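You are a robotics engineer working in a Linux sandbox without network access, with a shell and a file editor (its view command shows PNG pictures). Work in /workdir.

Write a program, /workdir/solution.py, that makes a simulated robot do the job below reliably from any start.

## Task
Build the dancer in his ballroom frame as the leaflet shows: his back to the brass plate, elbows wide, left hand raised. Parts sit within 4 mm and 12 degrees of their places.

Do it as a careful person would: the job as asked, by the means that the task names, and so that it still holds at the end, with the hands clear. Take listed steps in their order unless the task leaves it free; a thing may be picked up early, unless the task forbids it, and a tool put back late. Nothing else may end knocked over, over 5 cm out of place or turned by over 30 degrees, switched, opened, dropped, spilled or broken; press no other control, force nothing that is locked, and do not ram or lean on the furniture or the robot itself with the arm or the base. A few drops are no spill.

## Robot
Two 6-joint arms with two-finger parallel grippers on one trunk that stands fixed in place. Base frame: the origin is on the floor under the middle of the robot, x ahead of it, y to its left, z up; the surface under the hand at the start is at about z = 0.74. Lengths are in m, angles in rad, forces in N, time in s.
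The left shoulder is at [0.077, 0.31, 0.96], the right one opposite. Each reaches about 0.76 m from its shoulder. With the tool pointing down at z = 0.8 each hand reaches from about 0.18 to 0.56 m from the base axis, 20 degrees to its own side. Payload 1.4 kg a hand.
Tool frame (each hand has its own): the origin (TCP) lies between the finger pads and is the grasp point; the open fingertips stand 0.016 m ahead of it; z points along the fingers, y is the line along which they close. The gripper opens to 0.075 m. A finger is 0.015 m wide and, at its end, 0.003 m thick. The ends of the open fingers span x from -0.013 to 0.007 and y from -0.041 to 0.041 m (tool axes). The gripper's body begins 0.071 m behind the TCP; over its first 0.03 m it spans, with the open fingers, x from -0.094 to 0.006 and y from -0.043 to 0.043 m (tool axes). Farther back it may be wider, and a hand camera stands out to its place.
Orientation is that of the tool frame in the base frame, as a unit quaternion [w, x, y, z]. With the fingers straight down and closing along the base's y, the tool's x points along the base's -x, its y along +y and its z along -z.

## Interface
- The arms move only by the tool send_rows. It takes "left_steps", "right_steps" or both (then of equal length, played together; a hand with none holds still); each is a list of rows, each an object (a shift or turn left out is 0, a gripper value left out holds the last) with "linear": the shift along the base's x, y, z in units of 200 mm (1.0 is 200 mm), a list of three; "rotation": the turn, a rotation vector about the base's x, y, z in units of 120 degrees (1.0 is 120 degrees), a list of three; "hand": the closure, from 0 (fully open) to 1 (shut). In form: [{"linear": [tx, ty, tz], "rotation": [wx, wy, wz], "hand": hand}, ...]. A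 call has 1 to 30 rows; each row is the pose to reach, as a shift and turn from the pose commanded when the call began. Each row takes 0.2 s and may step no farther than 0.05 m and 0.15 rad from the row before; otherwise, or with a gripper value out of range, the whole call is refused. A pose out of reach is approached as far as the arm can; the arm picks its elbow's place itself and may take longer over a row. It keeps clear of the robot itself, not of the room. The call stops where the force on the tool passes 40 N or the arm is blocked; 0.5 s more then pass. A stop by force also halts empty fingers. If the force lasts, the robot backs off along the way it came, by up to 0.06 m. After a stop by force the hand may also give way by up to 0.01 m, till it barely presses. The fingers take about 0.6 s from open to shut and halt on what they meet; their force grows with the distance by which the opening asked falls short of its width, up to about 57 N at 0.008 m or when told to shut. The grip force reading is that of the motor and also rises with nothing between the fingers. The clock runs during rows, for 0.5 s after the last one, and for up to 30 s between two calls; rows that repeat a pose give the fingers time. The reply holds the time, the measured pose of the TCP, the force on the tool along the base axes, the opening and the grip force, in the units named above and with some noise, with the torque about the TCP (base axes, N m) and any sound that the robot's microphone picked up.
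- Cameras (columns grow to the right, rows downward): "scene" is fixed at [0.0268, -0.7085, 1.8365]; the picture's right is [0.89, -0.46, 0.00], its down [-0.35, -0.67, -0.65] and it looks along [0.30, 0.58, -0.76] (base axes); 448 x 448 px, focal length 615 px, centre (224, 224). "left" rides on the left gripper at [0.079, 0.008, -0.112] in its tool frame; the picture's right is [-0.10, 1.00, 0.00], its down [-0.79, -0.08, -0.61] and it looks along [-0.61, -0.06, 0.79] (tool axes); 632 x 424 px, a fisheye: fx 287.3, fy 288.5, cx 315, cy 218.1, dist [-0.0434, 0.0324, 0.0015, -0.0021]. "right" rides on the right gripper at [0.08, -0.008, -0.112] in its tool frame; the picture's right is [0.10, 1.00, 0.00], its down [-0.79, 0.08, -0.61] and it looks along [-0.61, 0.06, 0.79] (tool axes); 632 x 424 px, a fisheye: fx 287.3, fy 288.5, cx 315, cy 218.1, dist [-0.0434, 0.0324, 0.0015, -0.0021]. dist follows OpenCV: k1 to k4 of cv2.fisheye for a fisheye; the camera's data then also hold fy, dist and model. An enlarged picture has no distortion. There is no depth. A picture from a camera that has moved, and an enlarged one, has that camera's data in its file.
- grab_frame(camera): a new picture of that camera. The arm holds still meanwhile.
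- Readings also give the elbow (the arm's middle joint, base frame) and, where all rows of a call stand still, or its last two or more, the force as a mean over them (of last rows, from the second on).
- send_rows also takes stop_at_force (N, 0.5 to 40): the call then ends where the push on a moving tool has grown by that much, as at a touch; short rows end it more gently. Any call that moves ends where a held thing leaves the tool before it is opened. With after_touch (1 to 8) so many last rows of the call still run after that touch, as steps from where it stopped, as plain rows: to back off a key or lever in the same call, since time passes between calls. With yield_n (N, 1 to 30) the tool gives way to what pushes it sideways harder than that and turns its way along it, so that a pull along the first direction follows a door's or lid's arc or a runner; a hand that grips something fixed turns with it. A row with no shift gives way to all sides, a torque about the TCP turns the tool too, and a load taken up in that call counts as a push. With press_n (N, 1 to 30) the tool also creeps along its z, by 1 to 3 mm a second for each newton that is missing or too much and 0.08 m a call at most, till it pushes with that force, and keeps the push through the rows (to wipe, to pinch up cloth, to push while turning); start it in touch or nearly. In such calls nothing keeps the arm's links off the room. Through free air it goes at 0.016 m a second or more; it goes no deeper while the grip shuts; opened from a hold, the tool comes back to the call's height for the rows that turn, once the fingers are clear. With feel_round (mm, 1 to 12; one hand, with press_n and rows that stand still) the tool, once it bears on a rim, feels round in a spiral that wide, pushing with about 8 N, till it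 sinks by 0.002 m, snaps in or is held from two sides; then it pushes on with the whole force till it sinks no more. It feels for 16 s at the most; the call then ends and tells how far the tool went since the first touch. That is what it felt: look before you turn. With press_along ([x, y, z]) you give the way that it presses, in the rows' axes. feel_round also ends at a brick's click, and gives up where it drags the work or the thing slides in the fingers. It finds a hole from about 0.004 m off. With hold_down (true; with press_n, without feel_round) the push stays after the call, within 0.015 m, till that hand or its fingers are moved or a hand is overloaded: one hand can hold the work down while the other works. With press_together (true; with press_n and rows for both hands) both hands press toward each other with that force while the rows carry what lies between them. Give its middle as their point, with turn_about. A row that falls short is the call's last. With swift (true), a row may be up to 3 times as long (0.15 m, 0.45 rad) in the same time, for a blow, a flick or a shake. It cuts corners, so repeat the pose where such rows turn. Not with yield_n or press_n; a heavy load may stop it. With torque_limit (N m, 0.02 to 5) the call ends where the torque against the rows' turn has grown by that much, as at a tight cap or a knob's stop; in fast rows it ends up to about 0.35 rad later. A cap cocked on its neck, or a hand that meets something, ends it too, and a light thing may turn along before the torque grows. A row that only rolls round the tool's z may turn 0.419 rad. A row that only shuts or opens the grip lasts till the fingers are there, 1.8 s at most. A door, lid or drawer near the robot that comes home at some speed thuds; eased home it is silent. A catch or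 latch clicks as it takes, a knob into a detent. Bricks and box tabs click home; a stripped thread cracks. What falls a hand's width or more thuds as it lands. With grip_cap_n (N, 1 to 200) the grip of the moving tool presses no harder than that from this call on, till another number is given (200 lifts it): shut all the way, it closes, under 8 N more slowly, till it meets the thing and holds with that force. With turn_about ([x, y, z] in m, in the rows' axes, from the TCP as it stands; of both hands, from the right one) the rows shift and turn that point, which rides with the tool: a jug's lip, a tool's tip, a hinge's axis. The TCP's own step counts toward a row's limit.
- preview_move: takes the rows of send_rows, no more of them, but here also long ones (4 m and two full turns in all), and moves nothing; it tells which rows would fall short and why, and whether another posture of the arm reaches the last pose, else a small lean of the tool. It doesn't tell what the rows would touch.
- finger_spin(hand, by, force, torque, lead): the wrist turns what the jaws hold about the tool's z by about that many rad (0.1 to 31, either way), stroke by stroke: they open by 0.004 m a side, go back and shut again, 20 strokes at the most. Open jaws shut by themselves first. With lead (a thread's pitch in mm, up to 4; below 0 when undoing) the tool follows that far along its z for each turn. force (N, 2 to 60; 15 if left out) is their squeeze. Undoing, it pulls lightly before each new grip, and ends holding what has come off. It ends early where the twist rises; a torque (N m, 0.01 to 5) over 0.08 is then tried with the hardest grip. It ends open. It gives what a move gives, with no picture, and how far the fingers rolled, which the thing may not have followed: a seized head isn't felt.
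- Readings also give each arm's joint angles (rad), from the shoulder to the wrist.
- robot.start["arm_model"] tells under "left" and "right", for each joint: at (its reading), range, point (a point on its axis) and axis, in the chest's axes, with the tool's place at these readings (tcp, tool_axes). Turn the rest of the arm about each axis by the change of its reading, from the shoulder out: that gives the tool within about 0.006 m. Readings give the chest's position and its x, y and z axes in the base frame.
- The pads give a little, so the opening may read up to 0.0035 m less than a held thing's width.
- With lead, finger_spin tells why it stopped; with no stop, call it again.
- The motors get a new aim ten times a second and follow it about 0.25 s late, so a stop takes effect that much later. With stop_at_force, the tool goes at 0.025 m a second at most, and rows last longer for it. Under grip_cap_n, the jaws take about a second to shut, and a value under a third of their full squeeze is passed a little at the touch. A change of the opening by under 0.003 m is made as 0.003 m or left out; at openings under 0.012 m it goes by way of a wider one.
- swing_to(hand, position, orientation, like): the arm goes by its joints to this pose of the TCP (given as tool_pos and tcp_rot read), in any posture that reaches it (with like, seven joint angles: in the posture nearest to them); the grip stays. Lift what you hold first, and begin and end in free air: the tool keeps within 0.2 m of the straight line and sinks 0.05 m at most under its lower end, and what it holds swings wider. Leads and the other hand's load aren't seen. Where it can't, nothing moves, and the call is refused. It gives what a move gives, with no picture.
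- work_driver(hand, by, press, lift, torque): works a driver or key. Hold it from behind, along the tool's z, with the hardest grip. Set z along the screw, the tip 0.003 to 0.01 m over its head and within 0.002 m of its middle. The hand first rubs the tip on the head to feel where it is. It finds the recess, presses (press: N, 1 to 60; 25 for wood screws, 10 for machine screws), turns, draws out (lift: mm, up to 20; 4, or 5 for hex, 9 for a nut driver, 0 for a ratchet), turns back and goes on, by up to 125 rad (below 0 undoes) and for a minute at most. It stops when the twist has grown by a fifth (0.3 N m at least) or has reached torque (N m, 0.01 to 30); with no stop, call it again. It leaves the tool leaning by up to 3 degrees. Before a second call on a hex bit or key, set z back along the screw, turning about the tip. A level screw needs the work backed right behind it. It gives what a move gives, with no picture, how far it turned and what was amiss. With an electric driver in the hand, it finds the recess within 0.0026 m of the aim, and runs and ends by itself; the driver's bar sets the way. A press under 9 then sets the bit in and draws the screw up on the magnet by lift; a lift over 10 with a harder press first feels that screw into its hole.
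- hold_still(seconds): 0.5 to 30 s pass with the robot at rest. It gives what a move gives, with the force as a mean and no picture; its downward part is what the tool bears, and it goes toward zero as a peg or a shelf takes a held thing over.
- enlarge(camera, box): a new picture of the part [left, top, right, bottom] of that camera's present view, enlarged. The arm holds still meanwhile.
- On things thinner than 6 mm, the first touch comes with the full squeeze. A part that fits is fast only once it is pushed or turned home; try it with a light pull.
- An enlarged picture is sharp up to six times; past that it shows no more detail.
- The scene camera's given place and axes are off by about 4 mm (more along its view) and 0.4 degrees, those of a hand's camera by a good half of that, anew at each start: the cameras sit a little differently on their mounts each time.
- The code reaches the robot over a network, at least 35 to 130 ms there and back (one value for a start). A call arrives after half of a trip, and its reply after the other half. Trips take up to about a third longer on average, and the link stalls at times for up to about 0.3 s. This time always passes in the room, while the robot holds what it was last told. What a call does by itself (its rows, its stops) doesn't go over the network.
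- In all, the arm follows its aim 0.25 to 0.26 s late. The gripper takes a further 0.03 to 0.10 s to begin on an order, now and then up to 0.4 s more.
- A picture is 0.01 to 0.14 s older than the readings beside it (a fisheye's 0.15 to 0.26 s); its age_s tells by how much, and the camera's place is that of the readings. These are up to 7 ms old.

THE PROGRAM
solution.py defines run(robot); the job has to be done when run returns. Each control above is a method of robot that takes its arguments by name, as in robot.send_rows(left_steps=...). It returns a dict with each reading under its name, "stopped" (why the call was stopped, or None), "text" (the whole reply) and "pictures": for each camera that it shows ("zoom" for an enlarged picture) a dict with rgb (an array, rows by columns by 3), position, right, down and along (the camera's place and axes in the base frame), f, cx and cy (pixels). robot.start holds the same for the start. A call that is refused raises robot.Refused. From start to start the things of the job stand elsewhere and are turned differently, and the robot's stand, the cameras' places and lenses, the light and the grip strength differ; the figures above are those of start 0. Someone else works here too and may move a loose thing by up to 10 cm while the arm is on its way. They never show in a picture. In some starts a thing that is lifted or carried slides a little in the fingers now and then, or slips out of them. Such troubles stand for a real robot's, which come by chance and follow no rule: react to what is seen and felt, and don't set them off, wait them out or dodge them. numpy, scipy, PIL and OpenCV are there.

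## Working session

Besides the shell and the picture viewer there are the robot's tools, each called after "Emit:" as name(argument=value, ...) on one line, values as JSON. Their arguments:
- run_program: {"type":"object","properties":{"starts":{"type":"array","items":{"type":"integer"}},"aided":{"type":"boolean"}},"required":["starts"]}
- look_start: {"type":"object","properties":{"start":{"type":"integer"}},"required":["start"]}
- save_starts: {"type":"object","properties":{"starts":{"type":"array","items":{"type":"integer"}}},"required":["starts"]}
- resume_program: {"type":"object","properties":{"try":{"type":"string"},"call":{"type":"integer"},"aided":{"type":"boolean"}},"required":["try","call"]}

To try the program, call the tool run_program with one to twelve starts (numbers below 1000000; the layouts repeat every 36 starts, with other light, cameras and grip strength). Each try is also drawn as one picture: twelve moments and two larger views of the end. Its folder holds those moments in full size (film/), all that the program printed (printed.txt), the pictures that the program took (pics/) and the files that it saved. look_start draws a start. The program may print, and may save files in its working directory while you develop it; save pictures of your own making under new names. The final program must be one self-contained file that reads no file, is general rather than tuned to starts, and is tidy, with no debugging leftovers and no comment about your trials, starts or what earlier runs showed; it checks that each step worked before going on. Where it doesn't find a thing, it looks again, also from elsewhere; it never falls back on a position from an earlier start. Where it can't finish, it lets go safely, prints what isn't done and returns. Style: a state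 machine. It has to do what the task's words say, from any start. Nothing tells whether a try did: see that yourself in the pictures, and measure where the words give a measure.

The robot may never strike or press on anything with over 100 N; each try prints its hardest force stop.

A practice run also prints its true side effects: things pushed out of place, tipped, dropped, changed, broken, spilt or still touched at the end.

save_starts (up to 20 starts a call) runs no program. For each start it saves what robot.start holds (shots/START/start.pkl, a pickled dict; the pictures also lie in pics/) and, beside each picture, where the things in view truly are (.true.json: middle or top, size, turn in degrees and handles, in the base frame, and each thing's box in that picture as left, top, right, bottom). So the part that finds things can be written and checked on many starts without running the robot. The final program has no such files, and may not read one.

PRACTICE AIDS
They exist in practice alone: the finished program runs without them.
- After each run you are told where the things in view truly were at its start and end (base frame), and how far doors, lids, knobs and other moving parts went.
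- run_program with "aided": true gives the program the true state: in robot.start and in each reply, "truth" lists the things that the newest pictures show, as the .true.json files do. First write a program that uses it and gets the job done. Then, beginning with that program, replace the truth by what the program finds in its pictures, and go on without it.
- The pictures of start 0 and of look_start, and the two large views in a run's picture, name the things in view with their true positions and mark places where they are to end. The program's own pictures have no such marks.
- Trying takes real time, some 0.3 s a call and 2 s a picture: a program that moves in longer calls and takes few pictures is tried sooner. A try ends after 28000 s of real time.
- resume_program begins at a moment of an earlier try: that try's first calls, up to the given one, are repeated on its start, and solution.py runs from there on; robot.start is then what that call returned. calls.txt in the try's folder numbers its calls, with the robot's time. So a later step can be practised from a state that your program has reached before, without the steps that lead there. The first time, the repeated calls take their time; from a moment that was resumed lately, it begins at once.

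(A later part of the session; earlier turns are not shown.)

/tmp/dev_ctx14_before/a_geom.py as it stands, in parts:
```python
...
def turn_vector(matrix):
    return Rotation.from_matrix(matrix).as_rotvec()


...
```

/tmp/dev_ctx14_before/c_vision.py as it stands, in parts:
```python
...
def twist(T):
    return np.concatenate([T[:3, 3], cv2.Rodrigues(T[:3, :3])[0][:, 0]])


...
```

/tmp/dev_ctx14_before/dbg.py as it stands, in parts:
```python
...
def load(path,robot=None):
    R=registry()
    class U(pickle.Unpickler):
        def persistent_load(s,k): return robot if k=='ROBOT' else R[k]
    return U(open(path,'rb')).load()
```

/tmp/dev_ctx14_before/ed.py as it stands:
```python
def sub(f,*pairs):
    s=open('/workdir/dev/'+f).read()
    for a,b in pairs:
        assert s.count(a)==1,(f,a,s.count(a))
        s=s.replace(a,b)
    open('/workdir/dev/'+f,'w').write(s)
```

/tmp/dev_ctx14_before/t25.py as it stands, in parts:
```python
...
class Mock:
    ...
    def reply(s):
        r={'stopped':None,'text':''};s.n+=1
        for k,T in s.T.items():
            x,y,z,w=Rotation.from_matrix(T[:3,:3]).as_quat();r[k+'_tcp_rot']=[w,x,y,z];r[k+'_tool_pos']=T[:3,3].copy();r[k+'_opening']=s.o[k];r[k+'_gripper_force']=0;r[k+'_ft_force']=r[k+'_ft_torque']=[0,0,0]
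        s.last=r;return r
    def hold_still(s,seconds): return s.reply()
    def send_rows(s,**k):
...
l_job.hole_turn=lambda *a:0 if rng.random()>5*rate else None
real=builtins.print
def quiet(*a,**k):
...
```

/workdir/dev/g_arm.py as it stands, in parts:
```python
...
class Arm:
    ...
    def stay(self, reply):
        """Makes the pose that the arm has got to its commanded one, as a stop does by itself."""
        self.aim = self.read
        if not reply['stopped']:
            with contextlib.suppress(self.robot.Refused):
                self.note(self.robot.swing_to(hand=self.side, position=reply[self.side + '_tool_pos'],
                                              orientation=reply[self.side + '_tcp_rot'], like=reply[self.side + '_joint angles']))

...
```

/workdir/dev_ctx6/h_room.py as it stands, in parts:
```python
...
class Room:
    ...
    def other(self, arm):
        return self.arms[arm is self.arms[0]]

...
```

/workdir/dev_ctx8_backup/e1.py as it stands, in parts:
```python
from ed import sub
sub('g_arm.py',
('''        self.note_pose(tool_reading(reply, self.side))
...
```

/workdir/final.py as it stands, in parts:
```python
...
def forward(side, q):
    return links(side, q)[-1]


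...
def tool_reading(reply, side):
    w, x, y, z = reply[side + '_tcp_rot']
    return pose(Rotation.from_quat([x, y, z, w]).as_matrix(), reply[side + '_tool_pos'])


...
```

```bash
cd /workdir/dev && sed -e 's/^real=builtins.print/_plan=Planner.plan\nPlanner.plan=lambda s,part,*a:None if sys._getframe(1).f_code.co_name in("choose","<listcomp>") and rng.random()<0.35 else _plan(s,part,*a)\nreal=builtins.print/' t25.py > t27.py && (timeout 570 python t27.py 040_start18 0.03 1 > /tmp/a.txt 2>&1 & timeout 570 python t25.py 040_start23 0.03 2 > /tmp/b.txt 2>&1; wait); cut -c1-200 /tmp/a.txt /tmp/b.txt
```

```text
left shoe: seated
left shoe          53s approach offer approach carry
right shoe: seated
right shoe         23s approach carry
left shin: the fingers missed the part
left shin: seated
left shin          25s approach recover approach carry
right shin: no hand could take the part
right shin: seated
right shin         29s inspect recover approach carry
left thigh: seated
left thigh          2s approach carry
right thigh: no hand could take the part
right thigh: seated
right thigh         5s inspect recover approach carry
pelvis: no hand could take the part
pelvis: no hand could take the part
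pelvis: seated
pelvis              6s inspect recover inspect recover approach carry
lower waist ring: no hand could take the part
lower waist ring: seated
lower waist ring    6s inspect recover approach carry
upper waist ring: seated
upper waist ring    7s approach carry
chest: no hand could take the part
chest: seated
chest               7s inspect recover approach carry
left scapula: seated
left scapula       11s approach carry
right scapula: seated
right scapula       7s approach put_down approach carry
left upper arm: no hand could take the part
left upper arm: seated
left upper arm     18s inspect recover approach carry
right upper arm: seated
right upper arm    11s approach put_down approach carry
raised forearm: seated
raised forearm      3s approach carry
level forearm: no hand could take the part
level forearm: seated
level forearm      18s inspect recover approach put_down approach carry
raised hand: seated
raised hand         4s approach carry
level hand: no hand could take the part
level hand: no hand could take the part
level hand: the part is not to be seen in the fingers
level hand: seated
level hand         17s inspect recover inspect recover approach recover set_aside put_down approach offer approach carry
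neck ring: no hand could take the part
neck ring: seated
neck ring           4s inspect recover approach carry
head: no hand could take the part
head: seated
the head has come off
head: seated
The dancer is built.
inspect recover approach put_down approach carry review seek approach put_down approach carry review finish calls 894 rows 9134
worst seat [0. 0.] 20
table x 0.33 carried rows 704 outside 0.00 <4cm 0.00 <8cm 0.01 height 0.24
left shoe: seated
left shoe          25s approach carry
right shoe: seated
right shoe         24s approach put_down approach carry
left shin: seated
left shin           4s approach carry
right shin: seated
right shin          8s approach carry
left thigh: seated
left thigh          5s approach carry
right thigh: seated
right thigh         3s approach carry
pelvis: seated
pelvis             22s approach carry
lower waist ring: seated
lower waist ring   36s approach carry
upper waist ring: seated
upper waist ring   12s approach put_down approach carry
chest: seated
chest               9s approach offer approach carry
left scapula: the fingers missed the part
left scapula: seated
left scapula       16s approach offer approach put_down approach recover approach carry
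right scapula: the part is not where it was
right scapula: seated
right scapula       9s approach offer approach recover approach carry
left upper arm: seated
left upper arm      6s approach carry
right upper arm: the part is not where it was
right upper arm: seated
right upper arm     8s approach recover seek approach carry
raised forearm: seated
raised forearm      3s approach carry
level forearm: seated
level forearm      14s approach carry
raised hand: the part or its peg is not where it should be
raised hand: seated
raised hand         5s approach carry recover carry
level hand: the part is not where it was
level hand: seated
level hand         25s approach recover seek approach carry
neck ring: seated
neck ring          10s approach carry
head: seated
The dancer is built.
approach put_down approach carry review finish calls 808 rows 8078
worst seat [0. 0.] 20
table x 0.48 carried rows 654 outside 0.01 <4cm 0.01 <8cm 0.06 height 0.26
```

```bash
cd /workdir && grep -H "left the tool\|stopped" runs/03[0-7]_start*/log.txt | grep '!!' | cut -c1-210 | head -30
```

```text
runs/030_start7/log.txt:   !! 521 send_rows stopped in row 7 (left hand): the force on the tool passed its limit at 40 N (the readings are from after the stop); the commanded pose is now the measured one []
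runs/033_start1/log.txt:   !! 281 send_rows stopped in row 5 (left hand): the held thing left the tool; the commanded pose is now the measured one []
runs/033_start3/log.txt:   !! 1758 send_rows stopped in row 6 (right hand): the held thing left the tool; the commanded pose is now the measured one []
runs/033_start6/log.txt:   !! 269 send_rows stopped in row 30 (left hand): the arm was blocked (hand on something outside); the commanded pose is now the measured one []
runs/033_start6/log.txt:   !! 283 send_rows stopped in row 9 (left hand): the held thing left the tool; the commanded pose is now the measured one []
runs/037_start13/log.txt:   !! 651 send_rows stopped in row 6 (left hand): the held thing left the tool; the commanded pose is now the measured one []
runs/037_start17/log.txt:   !! 1155 send_rows stopped in row 5 (right hand): the held thing left the tool; the commanded pose is now the measured one []
```

```bash
cd /workdir && cat > solution.py <<'EOF'
import re
def run(robot):
    def probe(tag):
        for side in ('left','right'):
            out=[]
            for lin in ([0,0,5],[5,0,0],[0,5 if side=='left' else -5,0]):
                t=robot.preview_move(**{side+'_steps':[dict(linear=lin)]})['text']
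                out.append(re.findall(r'short by [\d.]+ m and [\d.]+',t) or t[:150])
            print(tag,side,out)
    def show(r): print(r['stopped'],{k:r[k] for k in r if 'tool_pos' in k or 'opening' in k})
    show(robot.start)
    probe('before')
    show(robot.send_rows(left_steps=[dict(hand=1.0)],grip_cap_n=200))
    probe('after')
    show(robot.send_rows(left_steps=[dict(hand=1.0)],grip_cap_n=200))
    show(robot.hold_still(seconds=1))
    probe('later')
EOF
```

```text
(no output)
```

Emit:
resume_program(try="038_start23", call=846, aided=true)

```text
start 23: the program ran to its end; ended at 1574 s after 21 calls; force stops 0; side effects: fig waist1 is still touched; picture: runs/041_start23/film.png
truly, at the start (base frame, m): figure plinth middle [0.489, 0.152, 0.822], turned 163.0 degrees; toy shoe middle [0.337, 0.431, 0.755], turned -176.0 degrees; toy shoe middle [0.348, -0.014, 0.755], turned 28.0 degrees; pelvis block middle [0.641, 0.463, 0.782], turned -128.0 degrees; chest block middle [0.695, 0.001, 0.761], turned -79.0 degrees; waist ring middle [0.557, 0.426, 0.753], turned -81.0 degrees; waist ring middle [0.595, -0.127, 0.753], turned -166.0 degrees; left scapula middle [0.548, 0.283, 0.758], turned -114.0 degrees; right scapula middle [0.569, -0.012, 0.754], turned -86.0 degrees; upper arm middle [0.476, 0.281, 0.749], turned 23.0 degrees; upper arm middle [0.444, -0.022, 0.757], turned 56.0 degrees; raised forearm middle [0.427, 0.583, 0.749], turned 25.0 degrees; level forearm middle [0.383, -0.098, 0.757], turned -154.0 degrees; raised hand middle [0.41, 0.501, 0.766], turned -67.0 degrees; level hand middle [0.429, -0.21, 0.751], turned 145.0 degrees; neck ring middle [0.347, 0.57, 0.745], turned -179.0 degrees
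truly, at the end (base frame, m): figure plinth middle [0.489, 0.152, 0.822], turned 163.0 degrees; toy shoe middle [0.503, 0.142, 0.765], turned 161.0 degrees; toy shoe middle [0.473, 0.151, 0.765], turned 165.0 degrees; pelvis block middle [0.492, 0.159, 0.927], turned 163.0 degrees; chest block middle [0.695, 0.001, 0.761], turned -79.0 degrees; waist ring middle [0.492, 0.159, 0.925], turned -17.0 degrees; waist ring middle [0.444, -0.163, 0.867], turned -136.0 degrees; left scapula middle [0.548, 0.283, 0.758], turned -114.0 degrees; right scapula middle [0.568, -0.012, 0.754], turned -86.0 degrees; upper arm middle [0.476, 0.281, 0.749], turned 23.0 degrees; upper arm middle [0.444, -0.022, 0.757], turned 56.0 degrees; raised forearm middle [0.427, 0.583, 0.749], turned 25.0 degrees; level forearm middle [0.383, -0.098, 0.757], turned -154.0 degrees; raised hand middle [0.41, 0.501, 0.766], turned -67.0 degrees; level hand middle [0.429, -0.21, 0.751], turned 145.0 degrees; neck ring middle [0.347, 0.57, 0.745], turned -179.0 degrees
None {'left_tool_pos': [0.4517, -0.1537, 0.8868], 'left_opening': 0.0239, 'right_tool_pos': [0.444, -0.1912, 0.8827], 'right_opening': 0.0295}
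before left [['short by 0.809 m and 0.0'], ['short by 0.913 m and 0.0'], ['short by 0.89 m and 0.017']]
before right [['short by 0.729 m and 0.0'], ['short by 0.833 m and 0.0'], ['short by 0.876 m and 0.017']]
stopped in row 1 (right hand): the held thing left the tool; the commanded pose is now the measured one {'left_tool_pos': [0.4523, -0.1512, 0.8834], 'left_opening': 0.0102, 'right_tool_pos': [0.4452, -0.1918, 0.8829], 'right_opening': 0.0}
after left [['short by 0.806 m and 0.0'], ['short by 0.911 m and 0.0'], ['short by 0.89 m and 0.017']]
after right [['short by 0.728 m and 0.0'], ['short by 0.832 m and 0.0'], ['short by 0.876 m and 0.017']]
None {'left_tool_pos': [0.4523, -0.1512, 0.8835], 'left_opening': 0.0102, 'right_tool_pos': [0.4452, -0.1919, 0.8829], 'right_opening': 0.0}
None {'left_tool_pos': [0.4523, -0.1512, 0.8834], 'left_opening': 0.0102, 'right_tool_pos': [0.4452, -0.1919, 0.8829], 'right_opening': 0.0}
later left [['short by 0.806 m and 0.0'], ['short by 0.911 m and 0.0'], ['short by 0.89 m and 0.017']]
later right [['short by 0.728 m and 0.0'], ['short by 0.832 m and 0.0'], ['short by 0.876 m and 0.017']]
```

```bash
cd /workdir && cat > solution.py <<'EOF'
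import re
def run(robot):
    def probe(tag):
        for side in ('left','right'):
            out=[]
            for lin in ([0,0,5],[5,0,0],[0,5 if side=='left' else -5,0]):
                t=robot.preview_move(**{side+'_steps':[dict(linear=lin)]})['text']
                out.append(re.findall(r'short by [\d.]+ m and [\d.]+',t) or t[:150])
            print(tag,side,out)
    def show(r): print(r['stopped'],{k:r[k] for k in r if 'tool_pos' in k})
    show(robot.start)
    show(robot.send_rows(right_steps=[dict(linear=[0.1*k,0,0.05*k]) for k in range(1,6)]))
    probe('before')
    show(robot.send_rows(left_steps=[dict(linear=[0.05*k,0,0.05*k]) for k in range(1,8)],stop_at_force=0.5))
    probe('after')
    show(robot.send_rows(left_steps=[dict(linear=[-0.05*k,0,0]) for k in range(1,4)]))
    probe('later')
EOF
```

```text
(no output)
```

Emit:
run_program(starts=[0], aided=true)

```text
start 0: the program ran to its end; ended at 5 s after 21 calls; force stops 0; side effects: none; picture: runs/042_start0/film.png
truly, at the start (base frame, m): figure plinth middle [0.384, 0.175, 0.822], turned -106.0 degrees; toy shoe middle [0.278, 0.451, 0.753], turned -116.0 degrees; toy shoe middle [0.339, 0.007, 0.755], turned -5.0 degrees; pelvis block middle [0.54, 0.38, 0.785], turned -90.0 degrees; chest block middle [0.54, -0.025, 0.795], turned -90.0 degrees; waist ring middle [0.368, 0.556, 0.751], turned 71.0 degrees; waist ring middle [0.277, -0.161, 0.751], turned -46.0 degrees; left scapula middle [0.44, 0.348, 0.754], turned -11.0 degrees; right scapula middle [0.457, -0.018, 0.775], turned -90.0 degrees; upper arm middle [0.388, 0.392, 0.757], turned 90.0 degrees; upper arm middle [0.388, -0.027, 0.757], turned -90.0 degrees; raised forearm middle [0.459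, 0.464, 0.777], turned -169.0 degrees; level forearm middle [0.352, -0.214, 0.749], turned -6.0 degrees; raised hand middle [0.459, 0.541, 0.766], turned 88.0 degrees; level hand middle [0.422, -0.187, 0.758], turned 45.0 degrees; neck ring middle [0.377, 0.463, 0.753], turned -58.0 degrees
truly, at the end (base frame, m): figure plinth middle [0.384, 0.175, 0.822], turned -106.0 degrees; toy shoe middle [0.278, 0.451, 0.753], turned -116.0 degrees; toy shoe middle [0.339, 0.007, 0.755], turned -5.0 degrees; pelvis block middle [0.54, 0.38, 0.785], turned -90.0 degrees; chest block middle [0.54, -0.025, 0.795], turned -90.0 degrees; waist ring middle [0.368, 0.556, 0.751], turned 71.0 degrees; waist ring middle [0.277, -0.161, 0.751], turned -46.0 degrees; left scapula middle [0.44, 0.348, 0.754], turned -11.0 degrees; right scapula middle [0.457, -0.018, 0.775], turned -90.0 degrees; upper arm middle [0.388, 0.392, 0.757], turned 90.0 degrees; upper arm middle [0.388, -0.027, 0.757], turned -90.0 degrees; raised forearm middle [0.459, 0.464, 0.777], turned -169.0 degrees; level forearm middle [0.352, -0.214, 0.749], turned -6.0 degrees; raised hand middle [0.459, 0.541, 0.766], turned 88.0 degrees; level hand middle [0.422, -0.187, 0.758], turned 45.0 degrees; neck ring middle [0.377, 0.463, 0.753], turned -58.0 degrees
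None {'left_tool_pos': [0.2725, 0.4495, 0.9617], 'right_tool_pos': [0.289, -0.1669, 1.017]}
None {'left_tool_pos': [0.2726, 0.4494, 0.9617], 'right_tool_pos': [0.3118, -0.166, 1.0285]}
before left [['short by 0.93 m and 0.0'], ['short by 0.832 m and 0.0'], ['short by 0.773 m and 0.0']]
before right [['short by 0.999 m and 0.0'], ['short by 0.991 m and 0.0'], ['short by 0.713 m and 0.0']]
stopped in row 1 (left hand): the force on the tool changed by as much as was asked; the commanded pose now lies on the row's line, as far along as the tool got {'left_tool_pos': [0.2727, 0.4493, 0.9618], 'right_tool_pos': [0.312, -0.1656, 1.0285]}
after left [['short by 0.93 m and 0.0'], ['short by 0.832 m and 0.0'], ['short by 0.773 m and 0.0']]
after right [['short by 0.998 m and 0.0'], ['short by 0.981 m and 0.0'], ['short by 0.699 m and 0.0']]
None {'left_tool_pos': [0.2442, 0.4486, 0.9622], 'right_tool_pos': [0.3119, -0.1656, 1.0285]}
later left [['short by 0.929 m and 0.0'], ['short by 0.802 m and 0.0'], ['short by 0.751 m and 0.0']]
later right [['short by 0.998 m and 0.0'], ['short by 0.981 m and 0.0'], ['short by 0.699 m and 0.0']]
```

```bash
cd /workdir && cp final.py solution.py; cd dev && python - <<'EOF'
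from l_job import *
import pickle
np.set_printoptions(precision=1,suppress=True,linewidth=200)
for run,stop,side in (('037_start13',651,'right'),('037_start17',1155,'left'),('033_start1',281,'right'),('033_start3',1758,'left')):
    R={}
    with open(f'/workdir/runs/{run}/replies.pkl','rb') as f:
        while f.peek(1):
            k,name,r=pickle.load(f)
            if side+'_tool_pos' in r: R[k]=tool_reading(r,side)
    ks=sorted(R);print(run,side,'move at the stop',[(k,(R[k][:3,3]-R[max(j for j in ks if j<stop)][:3,3])*1000) for k in ks if stop<=k<stop+3])
    rows=[l for l in open(f'/workdir/runs/{run}/glides.txt')]
    G=[eval(l) for l in rows];G=[g for g in G if g[0]==side and g[1]==12]
    res=np.array([(forward(side,np.array(g[3])+np.array(g[4]))-forward(side,np.array(g[3])))[:3,3] for g in G])*1000
    for c in np.array_split(res,10): print('   ',len(c),np.median(c,0))
EOF
```

```text
037_start13 right move at the stop [(651, array([ 0.2, -0.5,  0.4])), (652, array([ 0.3, -0.5,  0.3])), (653, array([ 0.2, -0.5,  0.3]))]
    22 [0.3 0.6 1.5]
    22 [0.5 0.7 1.5]
    22 [0.8 2.1 1.5]
    22 [0.2 2.8 3.7]
    22 [-0.2  1.8 -2.9]
    21 [-1.1  1.  -3.1]
    21 [-0.7  1.3 -2.7]
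    21 [-0.1  1.3 -3. ]
    21 [-0.3  1.7 -2.7]
    21 [ 0.9  1.9 -2.9]
037_start17 left move at the stop [(1155, array([0. , 0. , 0.1])), (1156, array([0. , 0. , 0.1])), (1157, array([0. , 0. , 0.1]))]
    25 [ 0.2 -0.7  0.4]
    25 [ 0.7 -0.2  0.4]
    25 [ 0.6 -0.2  0.2]
    25 [0.8 0.  1. ]
    25 [ 0.8 -0.5  1.3]
    25 [ 0.6 -0.2  1.1]
    25 [2.  0.7 2.6]
    24 [1.8 0.8 2.8]
    24 [1.7 0.4 2.5]
    24 [1.5 0.4 2.5]
033_start1 right move at the stop [(281, array([ 0.1, -0.1,  0. ])), (282, array([0.1, 0. , 0. ])), (283, array([ 0.1, -0.1,  0. ]))]
    17 [-0.3 -0.9  1.2]
    17 [-0.6 -0.6  2.3]
    17 [-1.5 -0.5  1.2]
    17 [4.7 2.  2. ]
    16 [3.9 1.6 1.4]
    16 [3.6 1.4 1.9]
    16 [2.9 1.7 1.5]
    16 [3.2 1.6 0.8]
    16 [3.1 1.5 0.5]
    16 [4.2 1.8 0.8]
033_start3 left move at the stop [(1758, array([0.1, 0. , 0. ])), (1759, array([ 0.1, -0.1,  0. ])), (1760, array([0.1, 0. , 0. ]))]
    31 [ 0.2  0.3 -0.1]
    31 [0.2 0.2 0.3]
    30 [0.6 0.1 0.4]
    30 [0.8 0.1 1. ]
    30 [0.4 0.5 0.4]
    30 [ 1.8 -1.2  0.9]
    30 [ 1.4 -0.9  1.2]
    30 [ 1.6 -0.1  0.9]
    30 [ 1.8 -0.4  1.3]
    30 [ 1.6 -0.7  1.8]
```

```bash
cd /workdir/dev && python - <<'EOF'
from l_job import *
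import pickle
np.set_printoptions(precision=1,suppress=True,linewidth=200)
for run,stop,side in (('037_start13',651,'left'),('037_start17',1155,'right'),('033_start1',281,'left'),('033_start3',1758,'right'),('033_start6',269,'left'),('030_start7',521,'left')):
    print(run,side)
    try: rows=[l for l in open(f'/workdir/runs/{run}/glides.txt')]
    except Exception as e: print(e);continue
    G=[eval(l) for l in rows];G=[g for g in G if g[0]==side and g[1]==12]
    res=np.array([twist(forward(side,np.array(g[3])+np.array(g[4])))*0+np.r_[(forward(side,np.array(g[3])+np.array(g[4]))-forward(side,np.array(g[3])))[:3,3],turn_vector(forward(side,np.array(g[3])+np.array(g[4]))[:3,:3]@forward(side,np.array(g[3]))[:3,:3].T)] for g in G])*1000
    for c in np.array_split(res,6): print('   ',len(c),np.median(c,0))
EOF
```

```text
037_start13 left
    42 [ 0.7 -0.2  0.6  0.1 -2.6  0.2]
    41 [ 0.6 -0.4  1.3  0.6 -2.6 -0. ]
    41 [ 0.9 -0.1  0.9 -1.4 -1.1  0.9]
    41 [ 0.6 -0.   0.7 -0.  -1.2  3.3]
    41 [ 0.4  0.1  0.6 -1.3 -3.6  3. ]
    41 [ 0.  -0.4  0.7 -1.3 -1.8  2.8]
037_start17 right
    31 [ 0.4  0.8  1.5  3.3 -4.  -0.4]
    30 [-0.   0.6  5.6  8.5 -8.2  2. ]
    30 [ 0.   0.3  0.6  1.2 -1.9  0.8]
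    30 [ 0.   0.3  0.7  2.6 -3.3  0. ]
    30 [ 0.  -0.6  1.2  3.6  0.3 -1.2]
    30 [ 0.5 -0.6  0.9  3.6 -0.8  0.2]
033_start1 left
    40 [ 0.5 -0.1 -0.2 -0.1 -2.2 -0.4]
    40 [ 0.3 -0.1 -0.1  0.3 -1.9 -2.3]
    40 [ 0.5 -0.2  0.   0.9 -1.7 -0.2]
    39 [ 1.4 -0.2  1.9 -3.3 -3.8  1. ]
    39 [ 0.6  0.8  1.   0.2 -2.9  1.7]
    39 [ 0.7  0.9  1.7 -0.3 -2.7  1.6]
033_start3 right
    10 [ 0.7  0.5  0.7 -0.1 -2.1 -0.2]
    10 [ 0.2  0.4  1.4  5.8 -0.7 -1.2]
    10 [ 0.4  0.4  0.7  2.9 -1.5 -0.3]
    10 [ 0.1  0.4  0.5  2.  -0.9 -0.6]
    10 [ 0.5  0.7 -0.2  1.1  0.6 -0.8]
    9 [ 0.7  0.6  1.   2.9 -3.5  3.2]
033_start6 left
    5 [ 0.6 -0.2  0.6  0.9  0.8 -2.2]
    5 [ 0.2 -0.9  0.5 -3.6 -3.  -0.1]
    5 [-0.2 -0.5  0.6 -2.1  0.7 -2.3]
    4 [ 0.1 -0.5  0.5 -1.4  0.6  0.8]
    4 [ 0.3 -0.7  0.8 -2.3  1.9  1.3]
    4 [ 0.5 13.1  2.3 44.8  1.7  6.9]
030_start7 left
    25 [ 1.1 -0.7  2.  -2.8 -5.   1.9]
    25 [ 0.8 -0.4  0.5 -1.7 -1.2 -0.4]
    25 [ 0.6 -0.9  0.5 -1.4 -4.   0.1]
    25 [ 0.  -1.3  2.2 -4.4 -4.1 -1.6]
    24 [ 0.7 -0.4  2.8 -0.6 -6.9  0.5]
    24 [ 0.8 -1.3  1.5 -3.  -1.8  0.5]
```

```bash
cd /workdir && cat > solution.py <<'EOF'
import re
def run(robot):
    def probe(tag):
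        out=[]
        for lin in ([0,0,-5],[5,0,0],[0,-5,0]):
            t=robot.preview_move(right_steps=[dict(linear=lin)])['text']
            out.append(re.findall(r'short by [\d.]+ m and [\d.]+',t) or t[:150])
        print(tag,out)
    def show(r): print(r['stopped'],'out of reach' in r['text'],{k:r[k] for k in r if 'tool_pos' in k});return r
    show(robot.start)
    show(robot.send_rows(right_steps=[dict(linear=[0.15*k,0,-0.05*k]) for k in range(1,6)]))
    probe('before')
    show(robot.send_rows(left_steps=[dict(linear=[0,0,0.05])]))
    probe('plain')
    r=show(robot.send_rows(left_steps=[dict(linear=[0,0,0.2*k]) for k in range(1,12)]))
    probe('short')
    show(robot.swing_to(hand='left',position=r['left_tool_pos'],orientation=r['left_tcp_rot'],like=r['left_joint angles']))
    probe('swung')
    show(robot.send_rows(left_steps=[dict(linear=[0,0,-0.05*k]) for k in range(1,8)],stop_at_force=0.5))
    probe('stopped')
EOF
```

```text
(no output)
```

Emit:
run_program(starts=[0], aided=true)

```text
start 0: the program ran to its end; ended at 7 s after 20 calls; force stops 0; side effects: none; picture: runs/043_start0/film.png
truly, at the start (base frame, m): figure plinth middle [0.384, 0.175, 0.822], turned -106.0 degrees; toy shoe middle [0.278, 0.451, 0.753], turned -116.0 degrees; toy shoe middle [0.339, 0.007, 0.755], turned -5.0 degrees; pelvis block middle [0.54, 0.38, 0.785], turned -90.0 degrees; chest block middle [0.54, -0.025, 0.795], turned -90.0 degrees; waist ring middle [0.368, 0.556, 0.751], turned 71.0 degrees; waist ring middle [0.277, -0.161, 0.751], turned -46.0 degrees; left scapula middle [0.44, 0.348, 0.754], turned -11.0 degrees; right scapula middle [0.457, -0.018, 0.775], turned -90.0 degrees; upper arm middle [0.388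, 0.392, 0.757], turned 90.0 degrees; upper arm middle [0.388, -0.027, 0.757], turned -90.0 degrees; raised forearm middle [0.459, 0.464, 0.777], turned -169.0 degrees; level forearm middle [0.352, -0.214, 0.749], turned -6.0 degrees; raised hand middle [0.459, 0.541, 0.766], turned 88.0 degrees; level hand middle [0.422, -0.187, 0.758], turned 45.0 degrees; neck ring middle [0.377, 0.463, 0.753], turned -58.0 degrees
truly, at the end (base frame, m): figure plinth middle [0.384, 0.175, 0.822], turned -106.0 degrees; toy shoe middle [0.278, 0.451, 0.753], turned -116.0 degrees; toy shoe middle [0.339, 0.007, 0.755], turned -5.0 degrees; pelvis block middle [0.54, 0.38, 0.785], turned -90.0 degrees; chest block middle [0.54, -0.025, 0.795], turned -90.0 degrees; waist ring middle [0.368, 0.556, 0.751], turned 71.0 degrees; waist ring middle [0.277, -0.161, 0.751], turned -46.0 degrees; left scapula middle [0.44, 0.348, 0.754], turned -11.0 degrees; right scapula middle [0.457, -0.018, 0.775], turned -90.0 degrees; upper arm middle [0.388, 0.392, 0.757], turned 90.0 degrees; upper arm middle [0.388, -0.027, 0.757], turned -90.0 degrees; raised forearm middle [0.459, 0.464, 0.777], turned -169.0 degrees; level forearm middle [0.352, -0.214, 0.749], turned -6.0 degrees; raised hand middle [0.459, 0.541, 0.766], turned 88.0 degrees; level hand middle [0.422, -0.187, 0.758], turned 45.0 degrees; neck ring middle [0.377, 0.463, 0.753], turned -58.0 degrees
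None False {'left_tool_pos': [0.2725, 0.4495, 0.9617], 'right_tool_pos': [0.289, -0.1669, 1.017]}
None False {'left_tool_pos': [0.2726, 0.4495, 0.9617], 'right_tool_pos': [0.436, -0.1658, 0.9702]}
before [['short by 0.461 m and 0.0'], ['short by 0.996 m and 0.0'], ['short by 0.725 m and 0.0']]
None False {'left_tool_pos': [0.2701, 0.4476, 0.9667], 'right_tool_pos': [0.4366, -0.1658, 0.9706]}
plain [['short by 0.461 m and 0.0'], ['short by 0.996 m and 0.0'], ['short by 0.725 m and 0.0']]
None True {'left_tool_pos': [0.2706, 0.4481, 1.032], 'right_tool_pos': [0.4366, -0.1659, 0.9707]}
short [['short by 0.461 m and 0.0'], ['short by 0.996 m and 0.0'], ['short by 0.725 m and 0.0']]
None False {'left_tool_pos': [0.2709, 0.4476, 1.0322], 'right_tool_pos': [0.4367, -0.1659, 0.9707]}
swung [['short by 0.461 m and 0.0'], ['short by 0.996 m and 0.0'], ['short by 0.725 m and 0.0']]
stopped in row 1 (left hand): the force on the tool changed by as much as was asked; the commanded pose now lies on the row's line, as far along as the tool got False {'left_tool_pos': [0.2701, 0.4475, 1.0316], 'right_tool_pos': [0.4368, -0.1654, 0.9709]}
stopped [['short by 0.451 m and 0.0'], ['short by 0.992 m and 0.0'], ['short by 0.713 m and 0.0']]
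```

```bash
cd /workdir/dev && python - <<'EOF'
from ed import sub
sub('g_arm.py',("""        \"\"\"Makes the pose that the arm has got to its commanded one, as a stop does by itself.\"\"\"
        self.aim = self.read
        if not reply['stopped']:
""","""        \"\"\"Makes the pose that the arm has got to its commanded one. A stop does that by itself, and for both arms.\"\"\"
        self.aim = self.read
        if reply['stopped']:
            self.other.aim = self.other.read
        else:
"""))
EOF
python build.py && cd /workdir && python -c "import final; print('ok')" && cp final.py solution.py && cp final.py dev/final_v2.py.txt && diff dev/final_v1.py.txt final.py
```

```text
unused: []
twice: []
3196 lines; longest [146, 147, 148, 149, 149] False False
ok
1036a1037,1040
> REST = {'left': np.array([0.7, -0.45, 0.2, 1.2, 0, 0]), 'right': np.array([-0.7, -0.45, 0.2, 1.2, 0, 0])}    # joint angles
> OTHER_AT_REST = {side: ball_centres(other, REST[other]) for side, other in (('left', 'right'), ('right', 'left'))}
> 
> 
1103,1104c1107,1108
<         """The clearance of an arm's links from the room, of links and hand from the balls of the other arm,
<         and of the hand from the robot's body, which the robot reckons by its readings."""
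---
>         """The clearance of an arm's links from the room, of links and hand from the balls of the other arm (at rest,
>         unless they are given), and of the hand from the robot's body, which the robot reckons by its readings."""
1105a1110
>         others, margin = (OTHER_AT_REST[hand.side], 25 * MM) if others is None else (others, 15 * MM)
1111,1115c1116,1119
<         if others is not None:
<             links_apart = np.linalg.norm(centres[:, :, None] - others, axis=-1) - radii[:, None] - BALL_RADII
<             local = apply(inverse(tools), others)
<             hand_apart = np.minimum(PALM.depth(local), HAND_ROOM.depth(local)) - BALL_RADII
<             out = np.minimum(out, np.minimum(links_apart.min((1, 2)), hand_apart.min(1)) - 15 * MM)
---
>         links_apart = np.linalg.norm(centres[:, :, None] - others, axis=-1) - radii[:, None] - BALL_RADII
>         local = apply(inverse(tools), others)
>         hand_apart = np.minimum(PALM.depth(local), HAND_ROOM.depth(local)) - BALL_RADII
>         out = np.minimum(out, np.minimum(links_apart.min((1, 2)), hand_apart.min(1)) - margin)
1190c1194
<         """Makes the pose that the arm has got to its commanded one, as a stop does by itself."""
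---
>         """Makes the pose that the arm has got to its commanded one. A stop does that by itself, and for both arms."""
1192c1196,1198
<         if not reply['stopped']:
---
>         if reply['stopped']:
>             self.other.aim = self.other.read
>         else:
1247c1253,1259
<         self.send(self.aim[None], opening, grip_cap_n=force)
---
>         """Moves the fingers. A part that slips from the other hand cuts the call short; empty fingers then go on."""
>         try:
>             self.send(self.aim[None], opening, grip_cap_n=force)
>         except Setback:
>             if self.held:
>                 raise
>             self.send(self.aim[None], opening, grip_cap_n=force)
1308d1319
< REST = {'left': np.array([0.7, -0.45, 0.2, 1.2, 0, 0]), 'right': np.array([-0.7, -0.45, 0.2, 1.2, 0, 0])}
2835c2846,2847
<         if not max(self.plan.width - 6 * MM, EMPTY) < arm.opening < self.plan.width + 4 * MM:
---
>         snatched = arm.other.held is part and arm.other.opening < EMPTY
>         if arm.opening < EMPTY or not (snatched or -6 * MM < arm.opening - self.plan.width < 4 * MM):
2867c2879,2880
<             raise Setback('no hand can take the part')
---
>             self.part = loose[self.setbacks % len(loose)]
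>             return self.inspect
2870a2884,2891
> 
>     def inspect(self):
>         """Looks closely at a part that no hand can take as it seems to lie, and forgets it if it isn't there."""
>         part = self.part
>         self.look_from_both_sides(apply(part.pose, part.shape.skin(part.shape.radius / 2)[0]), 0.24)
>         if not self.finder.examine(part, self.look_at_part(), variants(part.kind)) or self.setbacks % 5 == 4:
>             self.part = self.room.remove(part)
>         raise Setback('no hand could take the part')
```

```bash
cd /workdir && cat dev/rv.py | head -30; python dev/rv.py 038_start18 038_start19 038_start20 038_start21 038_start22 038_start24 038_start25
```

```text
"""the last enlarged pictures (review) of runs -> pics/t.png"""
import sys,glob
from PIL import Image,ImageDraw
runs=sys.argv[1:];S=474
o=Image.new('RGB',(S*4,S*((len(runs)+1)//2)))
for i,r in enumerate(runs):
    fs=sorted(glob.glob(f'/workdir/runs/{r}/pics/*zoom.png'),key=lambda f:int(f.split('/')[-1].split('_')[0]))[-2:]
    for j,f in enumerate(fs):
        im=Image.open(f);im.thumbnail((S,S));ImageDraw.Draw(im).text((4,4),r+' '+f.split('/')[-1],fill='yellow');o.paste(im,((i%2*2+j)*S,i//2*S))
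o.save('/workdir/pics/t.png')
```

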